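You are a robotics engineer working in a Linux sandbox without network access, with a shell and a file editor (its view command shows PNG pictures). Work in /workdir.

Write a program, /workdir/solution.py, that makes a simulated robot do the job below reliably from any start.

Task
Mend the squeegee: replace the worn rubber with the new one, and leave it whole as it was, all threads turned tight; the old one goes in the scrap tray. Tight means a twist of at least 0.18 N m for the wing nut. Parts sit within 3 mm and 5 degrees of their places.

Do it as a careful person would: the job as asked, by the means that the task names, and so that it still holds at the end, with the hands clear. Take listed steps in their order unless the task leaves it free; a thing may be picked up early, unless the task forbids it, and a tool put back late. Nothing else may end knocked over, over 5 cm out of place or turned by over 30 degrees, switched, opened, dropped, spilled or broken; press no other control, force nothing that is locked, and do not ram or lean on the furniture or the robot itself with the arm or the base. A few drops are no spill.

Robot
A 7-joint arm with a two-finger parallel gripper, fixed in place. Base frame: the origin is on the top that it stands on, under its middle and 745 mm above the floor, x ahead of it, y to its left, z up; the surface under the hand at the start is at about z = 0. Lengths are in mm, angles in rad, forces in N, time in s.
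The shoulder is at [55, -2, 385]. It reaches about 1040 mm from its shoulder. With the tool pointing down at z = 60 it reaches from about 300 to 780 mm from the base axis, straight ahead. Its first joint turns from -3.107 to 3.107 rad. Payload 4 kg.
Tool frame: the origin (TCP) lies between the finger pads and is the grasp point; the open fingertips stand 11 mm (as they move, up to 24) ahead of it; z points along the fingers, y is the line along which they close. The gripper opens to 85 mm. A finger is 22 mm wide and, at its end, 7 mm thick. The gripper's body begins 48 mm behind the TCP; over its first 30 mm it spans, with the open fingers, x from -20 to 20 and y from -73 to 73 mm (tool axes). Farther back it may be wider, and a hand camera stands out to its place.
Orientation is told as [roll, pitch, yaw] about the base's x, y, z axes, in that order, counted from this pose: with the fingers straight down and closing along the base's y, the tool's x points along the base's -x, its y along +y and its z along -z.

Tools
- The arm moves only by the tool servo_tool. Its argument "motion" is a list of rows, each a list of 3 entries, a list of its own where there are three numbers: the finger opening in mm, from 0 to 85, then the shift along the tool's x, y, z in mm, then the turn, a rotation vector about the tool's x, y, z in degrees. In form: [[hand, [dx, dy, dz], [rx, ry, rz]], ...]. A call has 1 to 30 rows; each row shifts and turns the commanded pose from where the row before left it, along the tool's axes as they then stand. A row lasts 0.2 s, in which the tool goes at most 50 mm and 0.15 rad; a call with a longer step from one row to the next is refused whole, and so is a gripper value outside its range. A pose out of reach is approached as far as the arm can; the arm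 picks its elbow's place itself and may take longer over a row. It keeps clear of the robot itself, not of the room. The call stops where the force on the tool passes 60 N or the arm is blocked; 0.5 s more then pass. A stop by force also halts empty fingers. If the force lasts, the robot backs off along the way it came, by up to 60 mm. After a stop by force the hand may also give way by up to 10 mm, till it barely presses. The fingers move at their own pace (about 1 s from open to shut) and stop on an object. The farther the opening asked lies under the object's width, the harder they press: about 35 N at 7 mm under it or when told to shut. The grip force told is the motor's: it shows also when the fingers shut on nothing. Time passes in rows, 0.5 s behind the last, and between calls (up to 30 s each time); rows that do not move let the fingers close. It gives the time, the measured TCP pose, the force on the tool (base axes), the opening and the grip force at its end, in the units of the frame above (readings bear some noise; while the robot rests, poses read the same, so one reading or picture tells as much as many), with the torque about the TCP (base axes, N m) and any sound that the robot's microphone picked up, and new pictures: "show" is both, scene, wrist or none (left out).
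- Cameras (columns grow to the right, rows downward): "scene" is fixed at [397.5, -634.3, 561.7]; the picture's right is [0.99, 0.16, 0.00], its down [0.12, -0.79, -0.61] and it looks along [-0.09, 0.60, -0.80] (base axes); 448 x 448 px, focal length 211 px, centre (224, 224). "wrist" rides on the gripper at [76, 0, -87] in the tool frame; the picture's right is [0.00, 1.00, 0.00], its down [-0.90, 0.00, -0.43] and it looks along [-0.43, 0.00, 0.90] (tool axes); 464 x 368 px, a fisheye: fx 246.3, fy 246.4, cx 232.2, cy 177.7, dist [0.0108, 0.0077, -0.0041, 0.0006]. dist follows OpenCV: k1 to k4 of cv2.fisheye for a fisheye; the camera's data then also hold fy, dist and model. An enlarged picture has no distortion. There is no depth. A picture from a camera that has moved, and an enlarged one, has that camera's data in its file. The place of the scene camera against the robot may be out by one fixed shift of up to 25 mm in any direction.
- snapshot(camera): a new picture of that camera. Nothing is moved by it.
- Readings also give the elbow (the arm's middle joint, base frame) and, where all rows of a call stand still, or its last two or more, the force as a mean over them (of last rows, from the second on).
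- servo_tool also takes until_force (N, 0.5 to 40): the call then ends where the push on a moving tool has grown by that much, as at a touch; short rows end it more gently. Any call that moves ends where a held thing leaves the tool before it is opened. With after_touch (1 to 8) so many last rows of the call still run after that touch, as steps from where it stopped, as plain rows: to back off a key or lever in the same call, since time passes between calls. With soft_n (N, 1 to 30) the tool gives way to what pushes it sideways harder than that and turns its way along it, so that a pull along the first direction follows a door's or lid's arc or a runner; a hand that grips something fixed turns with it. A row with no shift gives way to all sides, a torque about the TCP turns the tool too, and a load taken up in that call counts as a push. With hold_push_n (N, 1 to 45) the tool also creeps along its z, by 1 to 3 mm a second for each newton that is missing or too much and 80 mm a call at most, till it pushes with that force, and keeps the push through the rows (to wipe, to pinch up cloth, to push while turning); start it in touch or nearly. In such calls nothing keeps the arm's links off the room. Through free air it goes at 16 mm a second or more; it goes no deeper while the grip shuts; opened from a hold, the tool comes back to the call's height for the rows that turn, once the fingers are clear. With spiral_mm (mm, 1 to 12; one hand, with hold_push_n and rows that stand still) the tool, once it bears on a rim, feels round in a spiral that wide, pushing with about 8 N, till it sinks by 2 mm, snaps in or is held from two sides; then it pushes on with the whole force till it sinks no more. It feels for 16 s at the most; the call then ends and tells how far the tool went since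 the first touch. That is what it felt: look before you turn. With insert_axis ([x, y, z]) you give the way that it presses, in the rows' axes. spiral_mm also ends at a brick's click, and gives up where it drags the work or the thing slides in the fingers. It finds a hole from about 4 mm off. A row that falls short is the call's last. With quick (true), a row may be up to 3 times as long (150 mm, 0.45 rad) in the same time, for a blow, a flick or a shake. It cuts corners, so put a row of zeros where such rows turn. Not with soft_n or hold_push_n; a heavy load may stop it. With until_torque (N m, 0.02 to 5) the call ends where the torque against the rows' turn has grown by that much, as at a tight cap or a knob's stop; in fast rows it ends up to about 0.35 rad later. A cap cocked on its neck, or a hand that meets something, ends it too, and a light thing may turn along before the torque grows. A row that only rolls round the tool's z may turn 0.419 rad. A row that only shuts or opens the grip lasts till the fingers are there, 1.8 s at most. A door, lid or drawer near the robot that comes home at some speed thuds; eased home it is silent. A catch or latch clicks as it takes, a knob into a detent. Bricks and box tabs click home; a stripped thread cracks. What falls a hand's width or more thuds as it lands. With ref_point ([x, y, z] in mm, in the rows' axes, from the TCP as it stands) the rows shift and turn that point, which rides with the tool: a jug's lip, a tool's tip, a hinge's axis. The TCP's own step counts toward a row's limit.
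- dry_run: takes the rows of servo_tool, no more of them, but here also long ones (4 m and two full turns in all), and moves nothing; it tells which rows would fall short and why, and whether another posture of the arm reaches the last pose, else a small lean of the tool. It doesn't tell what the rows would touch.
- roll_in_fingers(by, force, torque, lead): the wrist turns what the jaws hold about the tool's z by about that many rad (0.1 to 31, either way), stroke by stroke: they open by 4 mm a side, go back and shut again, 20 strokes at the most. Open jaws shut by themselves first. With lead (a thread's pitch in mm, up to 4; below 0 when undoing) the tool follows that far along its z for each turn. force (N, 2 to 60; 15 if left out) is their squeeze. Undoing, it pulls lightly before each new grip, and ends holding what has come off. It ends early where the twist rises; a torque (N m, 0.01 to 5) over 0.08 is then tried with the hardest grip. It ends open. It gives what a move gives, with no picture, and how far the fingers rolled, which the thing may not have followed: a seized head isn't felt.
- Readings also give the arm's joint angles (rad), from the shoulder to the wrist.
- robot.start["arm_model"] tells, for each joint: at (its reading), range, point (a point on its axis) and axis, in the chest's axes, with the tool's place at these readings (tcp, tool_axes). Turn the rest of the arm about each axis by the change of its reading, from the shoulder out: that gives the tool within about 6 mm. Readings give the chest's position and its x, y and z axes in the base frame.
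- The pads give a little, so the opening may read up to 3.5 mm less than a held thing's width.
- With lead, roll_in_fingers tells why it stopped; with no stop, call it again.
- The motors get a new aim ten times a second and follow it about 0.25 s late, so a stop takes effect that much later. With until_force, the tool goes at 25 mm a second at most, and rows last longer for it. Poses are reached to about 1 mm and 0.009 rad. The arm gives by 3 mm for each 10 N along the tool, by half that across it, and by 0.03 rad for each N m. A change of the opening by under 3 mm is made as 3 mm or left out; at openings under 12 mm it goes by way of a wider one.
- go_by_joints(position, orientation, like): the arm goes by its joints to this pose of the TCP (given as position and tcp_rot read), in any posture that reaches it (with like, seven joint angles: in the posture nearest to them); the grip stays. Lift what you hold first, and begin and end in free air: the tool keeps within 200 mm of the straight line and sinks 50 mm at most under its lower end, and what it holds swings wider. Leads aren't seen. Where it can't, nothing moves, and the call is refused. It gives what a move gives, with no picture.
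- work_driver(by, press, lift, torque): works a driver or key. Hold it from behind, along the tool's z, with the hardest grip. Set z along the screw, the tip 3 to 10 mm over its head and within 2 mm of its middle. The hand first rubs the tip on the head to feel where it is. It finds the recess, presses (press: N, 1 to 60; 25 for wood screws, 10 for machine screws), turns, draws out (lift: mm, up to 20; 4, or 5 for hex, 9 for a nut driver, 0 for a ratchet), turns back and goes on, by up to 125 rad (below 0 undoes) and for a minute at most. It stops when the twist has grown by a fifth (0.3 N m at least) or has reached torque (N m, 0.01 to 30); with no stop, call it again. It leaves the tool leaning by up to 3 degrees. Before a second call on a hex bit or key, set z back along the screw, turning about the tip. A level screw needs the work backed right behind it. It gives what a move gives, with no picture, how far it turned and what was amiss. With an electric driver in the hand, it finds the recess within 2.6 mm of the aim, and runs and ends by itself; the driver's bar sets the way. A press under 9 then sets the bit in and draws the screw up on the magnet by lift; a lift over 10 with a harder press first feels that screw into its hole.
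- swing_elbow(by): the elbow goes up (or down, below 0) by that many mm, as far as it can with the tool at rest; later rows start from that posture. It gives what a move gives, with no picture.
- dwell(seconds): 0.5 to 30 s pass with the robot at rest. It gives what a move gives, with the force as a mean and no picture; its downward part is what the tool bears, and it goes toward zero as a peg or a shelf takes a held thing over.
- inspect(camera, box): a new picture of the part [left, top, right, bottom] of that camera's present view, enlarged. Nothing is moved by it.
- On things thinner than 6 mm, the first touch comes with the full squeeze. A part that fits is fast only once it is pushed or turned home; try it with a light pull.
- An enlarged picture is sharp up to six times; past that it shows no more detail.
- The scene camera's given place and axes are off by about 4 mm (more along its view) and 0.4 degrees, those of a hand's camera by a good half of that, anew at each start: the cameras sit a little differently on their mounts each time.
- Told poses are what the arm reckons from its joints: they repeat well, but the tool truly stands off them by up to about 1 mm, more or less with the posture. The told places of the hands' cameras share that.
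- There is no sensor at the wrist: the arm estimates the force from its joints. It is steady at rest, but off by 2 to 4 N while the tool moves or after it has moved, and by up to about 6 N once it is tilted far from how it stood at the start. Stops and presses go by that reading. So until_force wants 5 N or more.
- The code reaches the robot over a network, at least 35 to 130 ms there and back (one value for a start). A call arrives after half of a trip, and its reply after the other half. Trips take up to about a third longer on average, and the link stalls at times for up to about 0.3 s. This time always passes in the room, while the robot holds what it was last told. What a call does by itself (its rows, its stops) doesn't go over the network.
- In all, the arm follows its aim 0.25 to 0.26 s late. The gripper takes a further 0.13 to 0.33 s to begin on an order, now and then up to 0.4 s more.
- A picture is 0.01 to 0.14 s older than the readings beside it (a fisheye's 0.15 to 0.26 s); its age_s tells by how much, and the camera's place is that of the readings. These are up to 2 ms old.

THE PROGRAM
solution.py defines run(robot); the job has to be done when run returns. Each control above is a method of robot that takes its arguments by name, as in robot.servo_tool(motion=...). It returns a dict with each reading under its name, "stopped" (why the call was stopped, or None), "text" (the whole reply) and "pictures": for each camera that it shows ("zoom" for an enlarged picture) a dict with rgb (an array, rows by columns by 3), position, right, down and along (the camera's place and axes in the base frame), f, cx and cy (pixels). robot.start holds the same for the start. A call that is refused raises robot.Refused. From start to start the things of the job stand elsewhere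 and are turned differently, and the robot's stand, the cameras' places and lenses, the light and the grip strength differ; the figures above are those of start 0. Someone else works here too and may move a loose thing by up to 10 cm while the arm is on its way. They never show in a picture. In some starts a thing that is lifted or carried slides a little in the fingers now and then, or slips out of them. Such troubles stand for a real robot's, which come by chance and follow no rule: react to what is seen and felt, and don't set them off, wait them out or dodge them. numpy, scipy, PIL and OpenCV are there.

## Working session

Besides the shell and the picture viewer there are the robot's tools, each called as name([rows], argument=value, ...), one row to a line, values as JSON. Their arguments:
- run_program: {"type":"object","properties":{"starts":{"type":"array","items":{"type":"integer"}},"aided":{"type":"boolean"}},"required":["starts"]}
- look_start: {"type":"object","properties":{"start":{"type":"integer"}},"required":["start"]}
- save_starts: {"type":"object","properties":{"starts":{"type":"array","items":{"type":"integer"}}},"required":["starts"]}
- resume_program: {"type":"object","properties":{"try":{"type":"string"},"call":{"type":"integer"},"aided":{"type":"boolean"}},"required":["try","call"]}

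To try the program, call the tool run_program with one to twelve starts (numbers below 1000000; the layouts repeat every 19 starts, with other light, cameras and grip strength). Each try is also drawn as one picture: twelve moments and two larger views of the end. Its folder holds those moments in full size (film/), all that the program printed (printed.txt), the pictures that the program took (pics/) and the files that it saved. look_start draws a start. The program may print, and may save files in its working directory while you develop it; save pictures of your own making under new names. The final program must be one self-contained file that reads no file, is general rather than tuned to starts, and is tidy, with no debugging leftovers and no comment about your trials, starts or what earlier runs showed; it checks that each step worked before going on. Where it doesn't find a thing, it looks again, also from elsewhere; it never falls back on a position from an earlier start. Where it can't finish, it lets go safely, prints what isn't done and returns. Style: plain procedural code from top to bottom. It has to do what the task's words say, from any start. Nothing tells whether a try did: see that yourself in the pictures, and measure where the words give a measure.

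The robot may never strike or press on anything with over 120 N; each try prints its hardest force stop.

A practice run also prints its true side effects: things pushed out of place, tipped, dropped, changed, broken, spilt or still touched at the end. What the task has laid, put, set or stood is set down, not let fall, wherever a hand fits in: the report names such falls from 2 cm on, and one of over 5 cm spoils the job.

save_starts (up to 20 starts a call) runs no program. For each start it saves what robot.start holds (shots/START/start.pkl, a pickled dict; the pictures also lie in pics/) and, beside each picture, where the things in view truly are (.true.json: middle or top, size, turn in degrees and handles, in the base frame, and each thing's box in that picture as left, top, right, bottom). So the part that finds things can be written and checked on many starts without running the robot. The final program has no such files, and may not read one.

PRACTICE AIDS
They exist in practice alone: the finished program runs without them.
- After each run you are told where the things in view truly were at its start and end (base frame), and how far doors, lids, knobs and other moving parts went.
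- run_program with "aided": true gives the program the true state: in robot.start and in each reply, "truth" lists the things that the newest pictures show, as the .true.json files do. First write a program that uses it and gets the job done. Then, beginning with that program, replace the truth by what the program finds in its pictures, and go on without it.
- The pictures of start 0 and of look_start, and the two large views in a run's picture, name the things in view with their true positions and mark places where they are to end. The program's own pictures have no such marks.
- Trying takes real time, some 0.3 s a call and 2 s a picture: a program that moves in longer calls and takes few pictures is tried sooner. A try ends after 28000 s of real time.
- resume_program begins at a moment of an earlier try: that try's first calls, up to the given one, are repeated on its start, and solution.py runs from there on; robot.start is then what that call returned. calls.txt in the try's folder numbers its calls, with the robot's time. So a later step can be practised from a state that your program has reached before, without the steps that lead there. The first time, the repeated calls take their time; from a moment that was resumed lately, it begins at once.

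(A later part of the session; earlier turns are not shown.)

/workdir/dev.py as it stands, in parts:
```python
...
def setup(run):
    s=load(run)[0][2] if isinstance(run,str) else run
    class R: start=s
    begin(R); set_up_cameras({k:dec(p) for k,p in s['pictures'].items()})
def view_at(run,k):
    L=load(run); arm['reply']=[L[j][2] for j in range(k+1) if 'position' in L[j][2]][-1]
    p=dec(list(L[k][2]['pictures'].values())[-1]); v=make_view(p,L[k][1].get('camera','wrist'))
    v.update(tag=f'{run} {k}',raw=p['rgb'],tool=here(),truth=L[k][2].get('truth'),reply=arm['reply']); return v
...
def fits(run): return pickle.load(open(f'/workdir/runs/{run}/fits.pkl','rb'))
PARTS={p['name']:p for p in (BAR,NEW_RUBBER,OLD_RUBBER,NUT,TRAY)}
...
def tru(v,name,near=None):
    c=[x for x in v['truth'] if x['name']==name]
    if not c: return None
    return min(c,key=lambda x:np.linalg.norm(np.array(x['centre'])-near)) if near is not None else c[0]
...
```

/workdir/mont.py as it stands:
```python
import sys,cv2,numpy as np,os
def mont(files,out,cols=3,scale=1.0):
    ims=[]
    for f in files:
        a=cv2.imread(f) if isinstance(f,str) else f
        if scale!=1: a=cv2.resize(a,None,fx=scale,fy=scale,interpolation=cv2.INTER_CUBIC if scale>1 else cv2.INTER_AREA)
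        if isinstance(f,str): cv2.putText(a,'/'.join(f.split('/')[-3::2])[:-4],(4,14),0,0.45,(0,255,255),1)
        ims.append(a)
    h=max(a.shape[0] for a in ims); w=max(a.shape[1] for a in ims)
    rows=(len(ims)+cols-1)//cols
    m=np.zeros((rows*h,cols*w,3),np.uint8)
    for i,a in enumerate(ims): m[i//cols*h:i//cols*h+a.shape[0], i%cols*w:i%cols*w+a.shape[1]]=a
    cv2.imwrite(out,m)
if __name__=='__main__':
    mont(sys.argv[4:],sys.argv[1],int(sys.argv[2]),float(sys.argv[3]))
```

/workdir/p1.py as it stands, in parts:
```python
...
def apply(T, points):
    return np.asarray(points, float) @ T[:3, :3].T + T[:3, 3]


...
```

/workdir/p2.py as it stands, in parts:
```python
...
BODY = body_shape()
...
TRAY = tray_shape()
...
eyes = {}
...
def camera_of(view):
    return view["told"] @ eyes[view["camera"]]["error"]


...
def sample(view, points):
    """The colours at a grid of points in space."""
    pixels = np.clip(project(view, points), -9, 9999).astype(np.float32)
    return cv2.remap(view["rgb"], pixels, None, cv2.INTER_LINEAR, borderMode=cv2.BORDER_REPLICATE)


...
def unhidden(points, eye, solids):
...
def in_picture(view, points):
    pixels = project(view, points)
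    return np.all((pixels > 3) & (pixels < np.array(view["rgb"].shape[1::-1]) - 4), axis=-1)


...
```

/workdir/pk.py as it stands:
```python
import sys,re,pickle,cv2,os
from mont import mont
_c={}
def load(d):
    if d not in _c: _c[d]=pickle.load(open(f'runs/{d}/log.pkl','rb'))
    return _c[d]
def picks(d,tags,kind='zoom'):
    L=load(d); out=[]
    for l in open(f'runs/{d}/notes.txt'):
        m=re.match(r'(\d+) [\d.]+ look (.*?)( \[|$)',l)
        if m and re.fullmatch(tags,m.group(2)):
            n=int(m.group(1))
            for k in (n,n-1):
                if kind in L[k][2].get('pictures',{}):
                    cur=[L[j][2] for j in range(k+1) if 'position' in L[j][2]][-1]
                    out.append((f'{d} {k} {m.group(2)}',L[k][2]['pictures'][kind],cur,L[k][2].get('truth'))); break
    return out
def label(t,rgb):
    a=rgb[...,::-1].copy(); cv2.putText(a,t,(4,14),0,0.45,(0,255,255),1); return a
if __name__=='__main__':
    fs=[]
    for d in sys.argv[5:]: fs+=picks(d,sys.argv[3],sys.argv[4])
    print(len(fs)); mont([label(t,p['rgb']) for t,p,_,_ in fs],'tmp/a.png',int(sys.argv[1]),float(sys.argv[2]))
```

View /workdir/tmp/a.png

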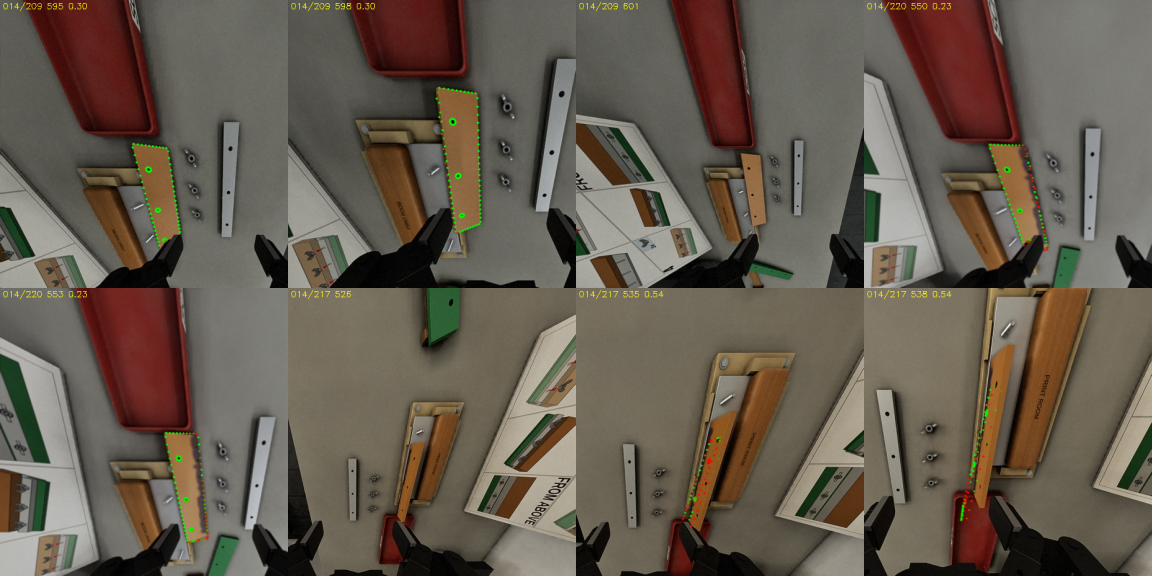

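```bash
cd /workdir && cat > t23.py <<'EOF'
exec(open('/workdir/dev.py').read())
import glob
S={}
def add(n,v,pts):
    pts=np.array(pts,float); ok=in_picture(v,pts)&unhidden(pts,camera_of(v)[:3,3],v['hidden'])
    if ok.sum()>=2: S.setdefault(n,[]).append(np.median(sample(v,pts[ok][None])[0],0)+4)
for d in sorted(glob.glob('runs/01[234]_start*')):
    run=d[5:]
    if run[:3]!='012' and int(run[9:])<200: continue
    setup(run); Fs=fits(run); seen=set()
    for f in Fs:
        if not isinstance(f['part'],str) or len(f['calls'])<2 or f['frame'] is None: continue
        for c in f['calls']:
            if c in seen or f['part']=='a wing nut': continue
            eyes['wrist']['error']=f['error']; v=view_at(run,c); F=f['frame']
            tr=tru(v,f['part'][4:]) if v['truth'] else None
            part=PARTS[f['part']]; mid=apply(f['T'],[0,part.get('middle',0),4.5])
            if tr is None or np.linalg.norm(mid-tr['centre'])>(4 if part is not TRAY else 12): continue
            seen.add(c)
            add(f['part'],v,apply(f['T'],part['faces'][:,:3])); add('handle',v,apply(F,BODY['faces'][:,:3]))
            add('jig',v,apply(F,[[x,y,16] for x in(-133,133) for y in (-10,0,5)]))
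for n,a in S.items():
    a=np.array(a); r,g,b=a.T; print(n,len(a))
    for t,x in (('r/g',r/g),('r/b',r/b),('g/b',g/b)): print('   ',t,np.percentile(x,[0,1,5,50,95,99,100]).round(2))
EOF
python3 t23.py
```

```text
the scrap tray 258
    r/g [1.74 1.8  2.54 3.17 3.99 4.18 4.4 ]
    r/b [1.85 2.   2.89 3.56 4.43 4.67 4.75]
    g/b [0.92 0.97 1.01 1.12 1.22 1.3  1.37]
jig 935
    r/g [0.83 0.98 1.03 1.12 1.46 1.54 1.63]
    r/b [0.96 0.99 1.1  1.42 2.7  3.18 4.71]
    g/b [0.95 0.96 1.02 1.29 1.89 2.06 2.89]
handle 663
    r/g [1.   1.3  1.36 1.51 1.55 1.57 1.59]
    r/b [1.39 2.1  2.36 2.64 2.91 3.03 3.21]
    g/b [1.18 1.54 1.62 1.77 1.9  1.96 2.02]
the new rubber 210
    r/g [0.4  0.4  0.41 0.46 0.63 0.65 0.65]
    r/b [0.65 0.66 0.68 0.74 0.83 0.84 0.85]
    g/b [1.28 1.29 1.31 1.6  1.68 1.7  1.71]
the clamp bar 294
    r/g [0.94 0.94 0.95 0.98 1.   1.01 1.02]
    r/b [0.9  0.9  0.91 0.94 0.99 1.   1.03]
    g/b [0.94 0.94 0.94 0.96 0.99 1.   1.01]
the worn rubber 276
    r/g [1.27 1.35 1.45 1.5  1.58 1.59 1.61]
    r/b [1.78 2.04 2.46 2.99 3.58 3.78 3.89]
    g/b [1.4  1.5  1.73 1.98 2.28 2.37 2.43]
```

```bash
cd /workdir && echo A; awk '$1>=640 && $1<=770' runs/014_start116/notes.txt | grep "take\|STOP\|go_to" | cut -c1-270 | head -14; awk '$1>=1090 && $1<=1102' runs/014_start116/notes.txt | cut -c1-250; echo B; awk '$1>=867 && $1<=960' runs/014_start117/notes.txt | grep "take\|STOP\|go_to" | cut -c1-250 | head -7; echo C; awk '$1>=979' runs/014_start123/notes.txt | grep "take\|STOP\|go_to" | cut -c1-290 | head -16
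```

```text
A
656 960       STOP row 3: touch () p [396.3, 153.5, 47.5] F [2.2, -4.1, -0.5] Tz -0.16 w 43.2 j [-0.0, 0.9, -0.3, 2.1, -0.2, 0.1, 1.0]
659 965   take a wing nut = False ([-6.92, 10.87, 48.6] lean 0.27 roll 0.83 p [396.3, 148.2, 92.5] F [-1.2, -4.0, -3.1] Tz -0.2 w 43.2 j [-0.1, 0.8, -0.3, 2.2, -0.2, 0.2, 1.0])
677 988       STOP row 1: the force on the tool passed its limit at 60 N (the readings are from after the stop) () p [387.4, 168.3, 58.9] F [1.8, -2.6, 0.1] Tz 0.06 w 43.5 j [0.8, 0.8, 0.2, 2.2, -0.2, 0.1, 0.6]
678 989       STOP row 3: touch () p [386.6, 168.8, 59.1] F [1.8, -1.8, -0.1] Tz 0.06 w 43.5 j [0.8, 0.8, 0.2, 2.2, -0.2, 0.1, 0.6]
681 992   take a wing nut = False ([-8.94, -2.68, 59.3] lean 0.19 roll 0.37 p [383.3, 170.1, 105.0] F [0.6, -2.2, 0.3] Tz 0.08 w 43.5 j [0.9, 0.7, 0.3, 2.2, -0.2, 0.2, 0.5])
700 1016       STOP row 3: touch () p [402.0, 166.3, 50.0] F [0.5, -4.3, 2.1] Tz -0.07 w 43.5 j [0.2, 0.9, -0.2, 2.0, -0.3, 0.3, 1.0]
703 1020   take a wing nut = False ([-6.15, -3.28, 50.2] lean 0.21 roll 0.73 p [404.2, 161.9, 94.6] F [0.8, -3.5, -1.0] Tz -0.23 w 43.2 j [0.2, 0.8, -0.1, 2.1, -0.3, 0.4, 1.0])
722 1044       STOP row 3: touch () p [396.5, 154.1, 47.6] F [1.5, -3.0, 0.0] Tz -0.16 w 43.5 j [-0.0, 0.9, -0.3, 2.1, -0.3, 0.1, 1.1]
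725 1048   take a wing nut = False ([6.94, -9.87, 48.0] lean 0.27 roll 0.82 p [396.7, 148.5, 92.8] F [0.4, -4.8, -4.0] Tz -0.13 w 43.2 j [-0.0, 0.8, -0.3, 2.2, -0.3, 0.2, 1.1])
743 1071       STOP row 1: the force on the tool passed its limit at 60 N (the readings are from after the stop) () p [387.1, 167.5, 58.9] F [0.5, -2.8, 2.6] Tz 0.11 w 42.9 j [0.8, 0.8, 0.2, 2.2, -0.3, 0.1, 0.7]
744 1072       STOP row 3: touch () p [386.7, 167.6, 59.0] F [1.1, -2.9, 1.6] Tz -0.02 w 42.9 j [0.8, 0.8, 0.2, 2.2, -0.3, 0.1, 0.7]
747 1076   take a wing nut = False ([-8.25, -3.81, 58.9] lean 0.18 roll 0.38 p [383.1, 169.6, 104.2] F [2.0, -2.5, -1.9] Tz 0.02 w 42.9 j [0.9, 0.7, 0.3, 2.2, -0.3, 0.2, 0.6])
767 1106   take a wing nut = True ([-19.8, -0.06, 27.6] lean 0.6 roll 2.45 p [412.2, 155.7, 27.6] F [0.4, -5.5, 0.3] Tz -0.57 w 3.5 j [-0.2, 1.2, -0.5, 1.6, 0.1, 0.9, 2.4])
1095 1446   go_to <-11.5 45.9 65.0 y-0.9 t165.7> = False p [353.5, 256.5, 73.2] F [11.8, -22.9, 37.6] Tz 0.35 w 85.1 j [0.6, 0.8, -0.1, 2.3, -0.5, -0.2, -0.2]
1098 1448       STOP row 2: the force on the tool passed its limit at 75 N (the readings are from after the stop) () p [353.4, 264.9, 76.6] F [-0.7, -2.7, -0.8] Tz 0.05 w 85.1 j [0.7, 0.8, -0.1, 2.3, -0.5, -0.1, -0.2]
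1098 1448   go_to <-12.3 92.9 73.6 y-0.9 t165.7> = False p [353.4, 264.9, 76.6] F [-0.7, -2.7, -0.8] Tz 0.05 w 85.1 j [0.7, 0.8, -0.1, 2.3, -0.5, -0.1, -0.2]
1100 1450  study a wing nut = (0.3 <-4.7 97.9 8.4 y0.0 t18.7>) err [-4.2, 93.3, -36.9] yaw 80 tilt 0
B
895 1273       STOP row 2: touch () p [517.5, -173.7, 54.0] F [0.4, -0.1, 2.7] Tz -0.02 w 44.4 j [-0.2, 1.0, 0.1, 1.6, -0.1, 0.7, -1.0]
898 1278   take a wing nut = False ([-13.64, 7.71, 54.5] lean 0.15 roll -1.04 p [521.0, -173.2, 99.2] F [2.0, -0.4, -1.2] Tz -0.04 w 43.3 j [-0.2, 0.9, 0.2, 1.5, -0.1, 0.8, -1.0])
917 1303       STOP row 5: touch () p [502.7, -185.4, 47.2] F [2.2, 0.9, 2.6] Tz 0.25 w 44.4 j [-1.1, 1.2, -0.9, 1.7, 0.8, 0.7, 1.8]
920 1307   take a wing nut = False ([3.65, 15.97, 47.1] lean 0.35 roll 2.39 p [499.7, -192.1, 90.1] F [1.8, -0.6, -0.5] Tz 0.17 w 43.3 j [-1.1, 1.2, -0.9, 1.7, 0.7, 0.8, 1.8])
939 1332       STOP row 1: touch () p [518.0, -173.7, 54.0] F [0.6, -0.7, 0.8] Tz -0.08 w 44.4 j [-0.2, 1.0, 0.2, 1.6, -0.1, 0.7, -0.9]
942 1337   take a wing nut = False ([-14.55, 7.46, 54.5] lean 0.15 roll -1.05 p [521.7, -172.5, 98.9] F [1.3, 0.2, 0.0] Tz 0.04 w 43.5 j [-0.2, 0.9, 0.2, 1.6, -0.1, 0.8, -0.9])
C
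1010 1297       STOP row 8: touch () p [376.2, -264.7, 34.8] F [-0.4, -2.5, 2.3] Tz 0.08 w 43.7 j [-0.7, 0.9, 0.4, 2.0, -1.4, 0.6, -1.1]
1013 1302   take a wing nut = False ([-1.0, 29.96, 5.94] lean 1.5 roll -2.37 p [371.2, -266.8, 80.4] F [0.4, -1.5, 1.1] Tz -0.05 w 43.7 j [-0.6, 0.8, 0.4, 2.1, -1.2, 0.6, -1.2])
1032 1332       STOP row 8: touch () p [375.7, -259.9, 30.0] F [-1.3, -2.5, 3.2] Tz 0.0 w 42.8 j [-0.6, 0.9, 0.3, 2.2, -1.9, 0.4, -0.7]
1035 1337   take a wing nut = False ([-4.9, 24.32, 9.66] lean 1.51 roll -2.52 p [370.9, -258.9, 75.9] F [0.5, -2.4, 0.9] Tz 0.1 w 42.8 j [-0.6, 0.8, 0.3, 2.2, -1.6, 0.3, -1.0])
1059 1379   take a wing nut = False ([-1.12, 24.75, 12.54] lean 1.3 roll -2.26 p [363.1, -264.6, 73.1] F [2.2, -2.9, 1.1] Tz 0.15 w 42.8 j [-1.5, 1.0, -0.7, 2.2, -1.3, -0.1, -0.8])
1081 1418   take a wing nut = False ([-0.7, 24.18, 10.28] lean 1.4 roll -2.37 p [368.6, -260.9, 74.0] F [0.7, -1.4, -0.3] Tz 0.07 w 42.8 j [-1.1, 0.8, -0.1, 2.2, -1.4, 0.3, -1.0])
1103 1456   take a wing nut = False ([0.38, 22.52, 5.3] lean 1.5 roll -2.48 p [378.5, -259.2, 73.3] F [1.0, -2.6, 0.4] Tz -0.12 w 42.8 j [-0.8, 0.8, 0.1, 2.1, -1.2, 0.4, -1.3])
1122 1486       STOP row 9: touch () p [383.9, -256.7, 31.9] F [-0.3, -4.5, 1.2] Tz 0.22 w 43.3 j [-0.8, 0.9, 0.1, 2.1, -1.3, 0.3, -1.2]
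1126 1494   take a wing nut = False ([-0.67, 26.17, 5.93] lean 1.5 roll -2.47 p [378.6, -256.9, 77.4] F [1.6, -2.7, 0.8] Tz -0.06 w 43.3 j [-0.8, 0.8, 0.2, 2.1, -1.2, 0.4, -1.4])
1145 1525       STOP row 9: touch () p [390.8, -257.2, 32.4] F [-0.5, -1.9, 2.8] Tz 0.13 w 43.3 j [-0.4, 1.0, 0.6, 1.8, -0.9, 0.8, -1.8]
1148 1530   take a wing nut = False ([-0.34, 26.1, -0.95] lean 1.79 roll -2.58 p [392.0, -260.5, 78.1] F [1.4, -2.5, 0.2] Tz 0.02 w 43.3 j [-0.4, 0.9, 0.6, 1.8, -0.8, 0.9, -1.9])
1168 1564   take a wing nut = True ([0.31, 23.54, 6.23] lean 1.5 roll -2.49 p [384.7, -253.8, 31.2] F [-1.6, -0.9, 7.8] Tz 0.02 w 13.2 j [-0.8, 0.9, 0.1, 2.1, -1.4, 0.4, -1.2])
1170 1565      STOP row 3: the held thing left the tool () p [385.5, -255.1, 43.8] F [0.2, -2.9, 1.0] Tz 0.09 w 0.0 j [-0.8, 0.9, 0.2, 2.1, -1.3, 0.4, -1.2]
1212 1616       STOP row 7: touch () p [418.0, -248.4, 31.6] F [0.8, -2.8, 3.4] Tz 0.08 w 48.3 j [-0.5, 0.9, 0.2, 1.9, -0.4, 0.4, -0.6]
1215 1621   take a wing nut = False ([-13.21, 23.41, 2.6] lean 2.04 roll -0.95 p [418.0, -247.4, 77.0] F [-0.9, -1.2, 0.8] Tz 0.04 w 48.3 j [-0.5, 0.8, 0.2, 1.9, -0.4, 0.4, -0.6])
1235 1647   take a wing nut = True ([-0.51, -0.05, 35.5] lean 0.0 roll 0.41 p [485.2, -184.1, 80.6] F [-0.3, -3.8, 1.9] Tz 0.07 w 3.6 j [-0.4, 0.8, -0.1, 1.8, 0.1, 0.5, 0.3])
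```

```bash
cd /workdir && ls && wc -l p1.py p2.py p3.py devlog.py && cat p1.py
```

```text
__pycache__
aided.py
dev.py
devlog.py
ed.py
ev.py
ev.sh
geo.py
hist.py
lib0.py
mk.sh
mont.py
motion.py
nt.sh
old
p1.py
p2.py
p3.py
pics
pk.py
runs
shots
show.py
solution.py
start0
t1.py
t10.py
t11.py
t12.py
t13.py
t14.py
t15.py
t16.py
t17.py
t18.py
t19.py
t2.py
t20.py
t21.py
t22.py
t23.py
t3.py
t4.py
t5.py
t6.py
t7.py
t8.py
t9.py
tmp
tr.py
trial.py
x1.py
  193 p1.py
  392 p2.py
  754 p3.py
  106 devlog.py
 1445 total
"""Mends the squeegee: takes off the wing nuts, the clamp bar and the worn rubber, and builds it up with the new rubber."""
import contextlib
import itertools
import math

import cv2
import numpy as np
from scipy.optimize import least_squares
from scipy.spatial import ConvexHull
from scipy.spatial.transform import Rotation

UP = np.array([0.0, 0.0, 1.0])
FINGERS_DOWN = np.diag([-1.0, 1.0, -1.0])
STILL = [0.0, 0.0, 0.0]
arm = {}


def first(items):
    return items[0]


def wrap(angle):
    return (angle + math.pi) % (2 * math.pi) - math.pi


def rot(vector):
    return Rotation.from_rotvec(vector).as_matrix()


def rotvec(R):
    return Rotation.from_matrix(R).as_rotvec()


def pose(p, R):
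    T = np.eye(4)
    T[:3, :3], T[:3, 3] = R, p
    return T


def shift(x, y, z):
    return pose([x, y, z], np.eye(3))


def turn(x, y, z):
    return pose(STILL, rot([x, y, z]))


def twist(x):
    return pose(x[:3], rot(x[3:]))


def untwist(T):
    return np.r_[T[:3, 3], rotvec(T[:3, :3])]


def flat(p, yaw):
    return pose(p, rot(yaw * UP))


def upright(p, yaw):
    """Tool pose with the fingers straight down."""
    return pose(p, rot(yaw * UP) @ FINGERS_DOWN)


def raised(T, dz):
    return shift(0, 0, dz) @ T


def apply(T, points):
    return np.asarray(points, float) @ T[:3, :3].T + T[:3, 3]


def yaw_of(T):
    return math.atan2(T[1, 0], T[0, 0])


def tilt_of(T):
    return math.acos(np.clip(T[2, 2], -1, 1))


def near(A, B, distance, angle):
    return np.linalg.norm(A[:3, 3] - B[:3, 3]) < distance and np.linalg.norm(rotvec(A[:3, :3].T @ B[:3, :3])) < angle


def here():
    reply = arm["reply"]
    return pose(reply["position"], Rotation.from_euler("xyz", reply["tcp_rot"]).as_matrix() @ FINGERS_DOWN)


def tip_length(opening):
    """How far the fingertips stand ahead of the TCP."""
    return float(np.interp(opening, [0, 24, 35, 50, 60, 72, 85], [24.0, 24.0, 23.0, 20.9, 18.9, 15.5, 10.8]))


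def lean_and_yaw(T):
    axis = np.cross(-UP, T[:3, 2])
    lean = axis / max(np.linalg.norm(axis), 1e-9) * math.acos(np.clip(-T[2, 2], -1, 1))
    return lean, yaw_of(rot(-lean) @ T[:3, :3] @ FINGERS_DOWN)


def wrist_centre(T):
    return T[:3, 3] - arm["hand_length"] * T[:3, 2] - arm["shoulder"]


def bearing(T):
    return math.atan2(*wrist_centre(T)[1::-1])


def wrist_roll(T):
    """About the angle that the last joint has at this pose."""
    return wrap(lean_and_yaw(T)[1] - bearing(T) - math.pi)


def facing(p, roll):
    """Tool pose with the fingers straight down and the last joint at about that angle."""
    return upright(p, bearing(upright(p, 0)) + math.pi + roll)


def present_roll():
    joint = arm["reply"]["joint angles"][6]
    return joint + wrap(wrist_roll(here()) - joint)


def begin(robot):
    start = robot.start
    model = start["arm_model"]
    arm.update(robot=robot, reply=start, hand=min(start["grip_width"], 85.0), load=None)
    arm["shoulder"] = np.array([*model["point"][0][:2], model["point"][1][2]]) + start["chest position"]
    arm["hand_length"] = float(np.linalg.norm(np.subtract(model["point"][5], model["tcp"])))


def run_rows(rows, **options):
    """Runs any number of rows; gives the reason of a stop, or None."""
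    for i in range(0, len(rows), 30):
        arm["reply"] = arm["robot"].servo_tool(motion=rows[i:i + 30], show="none", **options)
        arm["hand"] = rows[i:i + 30][-1][0]
        if arm["reply"]["stopped"]:
            return arm["reply"]["stopped"]
    return None


def rows_through(poses, hand):
    """Rows count from the measured pose, which takes out the arm's present error."""
    rows, last = [], here()
    for T in poses:
        step = np.linalg.inv(last) @ T
        along, about = np.round(step[:3, 3], 1), np.round(np.degrees(rotvec(step[:3, :3])), 1)
        rows.append([float(hand), along.tolist(), about.tolist()])
        last = last @ pose(along, rot(np.radians(about)))
    return rows


def line(A, B, step):
    about = rotvec(A[:3, :3].T @ B[:3, :3])
    n = max(1, math.ceil(max(np.linalg.norm(B[:3, 3] - A[:3, 3]) / step, np.linalg.norm(about) / 0.14)))
    return [pose(A[:3, 3] + (B[:3, 3] - A[:3, 3]) * k / n, A[:3, :3] @ rot(about * k / n)) for k in range(1, n + 1)]


def move(T, step=30.0, **options):
    return run_rows(rows_through(line(here(), T, step), arm["hand"]), **options)


def grip(hand):
    run_rows([[float(hand), STILL, STILL]])
    return arm["reply"]["grip_width"]


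def roll_rows(angle, rise, hand, pace=0.4):
    """Rows that turn the hand about its own axis, counter-clockwise from above, and draw it back by rise."""
    n = max(1, math.ceil(abs(angle) / pace))
    turns = np.diff(np.round(np.linspace(0, -math.degrees(angle), n + 1), 1))
    shifts = np.diff(np.round(np.linspace(0, -rise, n + 1), 1))
    return [[float(hand), [0.0, 0.0, round(float(s), 1)], [0.0, 0.0, round(float(t), 1)]] for s, t in zip(shifts, turns)]


def route(A, B, step, bulge):
    """Poses from A to B that go round the arm's base, wider by bulge, and keep the last joint within its range."""
    (lean_a, yaw_a), (lean_b, _) = lean_and_yaw(A), lean_and_yaw(B)
    roll_a, roll_b = present_roll(), wrist_roll(B)
    if abs(roll_b) > 2.95 and abs(roll_b - roll_a) > math.pi:
        roll_b -= math.copysign(2 * math.pi, roll_b)
    spin = wrap(bearing(B) - bearing(A)) + roll_b - roll_a
    a, b, centre = A[:3, 3], B[:3, 3], arm["shoulder"][:2]
    n = max(1, math.ceil(max((1.2 * np.linalg.norm(b - a) + 2 * bulge) / step, (abs(spin) + np.linalg.norm(lean_b - lean_a)) / 0.135)))
    nearest = min(300.0, np.linalg.norm(a[:2] - centre), np.linalg.norm(b[:2] - centre))
    poses = []
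    for part in np.arange(1, n + 1) / n:
        p = a + (b - a) * part
        radius = max(np.linalg.norm(p[:2] - centre), 1.0)
        p[:2] = centre + (p[:2] - centre) * (max(radius, nearest) + bulge * min(1.0, 4 * part, 4 * (1 - part))) / radius
        goal = pose(p, rot(lean_a + (lean_b - lean_a) * part) @ upright(STILL, yaw_a + spin * part)[:3, :3])
        poses += line(poses[-1] if poses else A, goal, 1.1 * step)
    return poses
```

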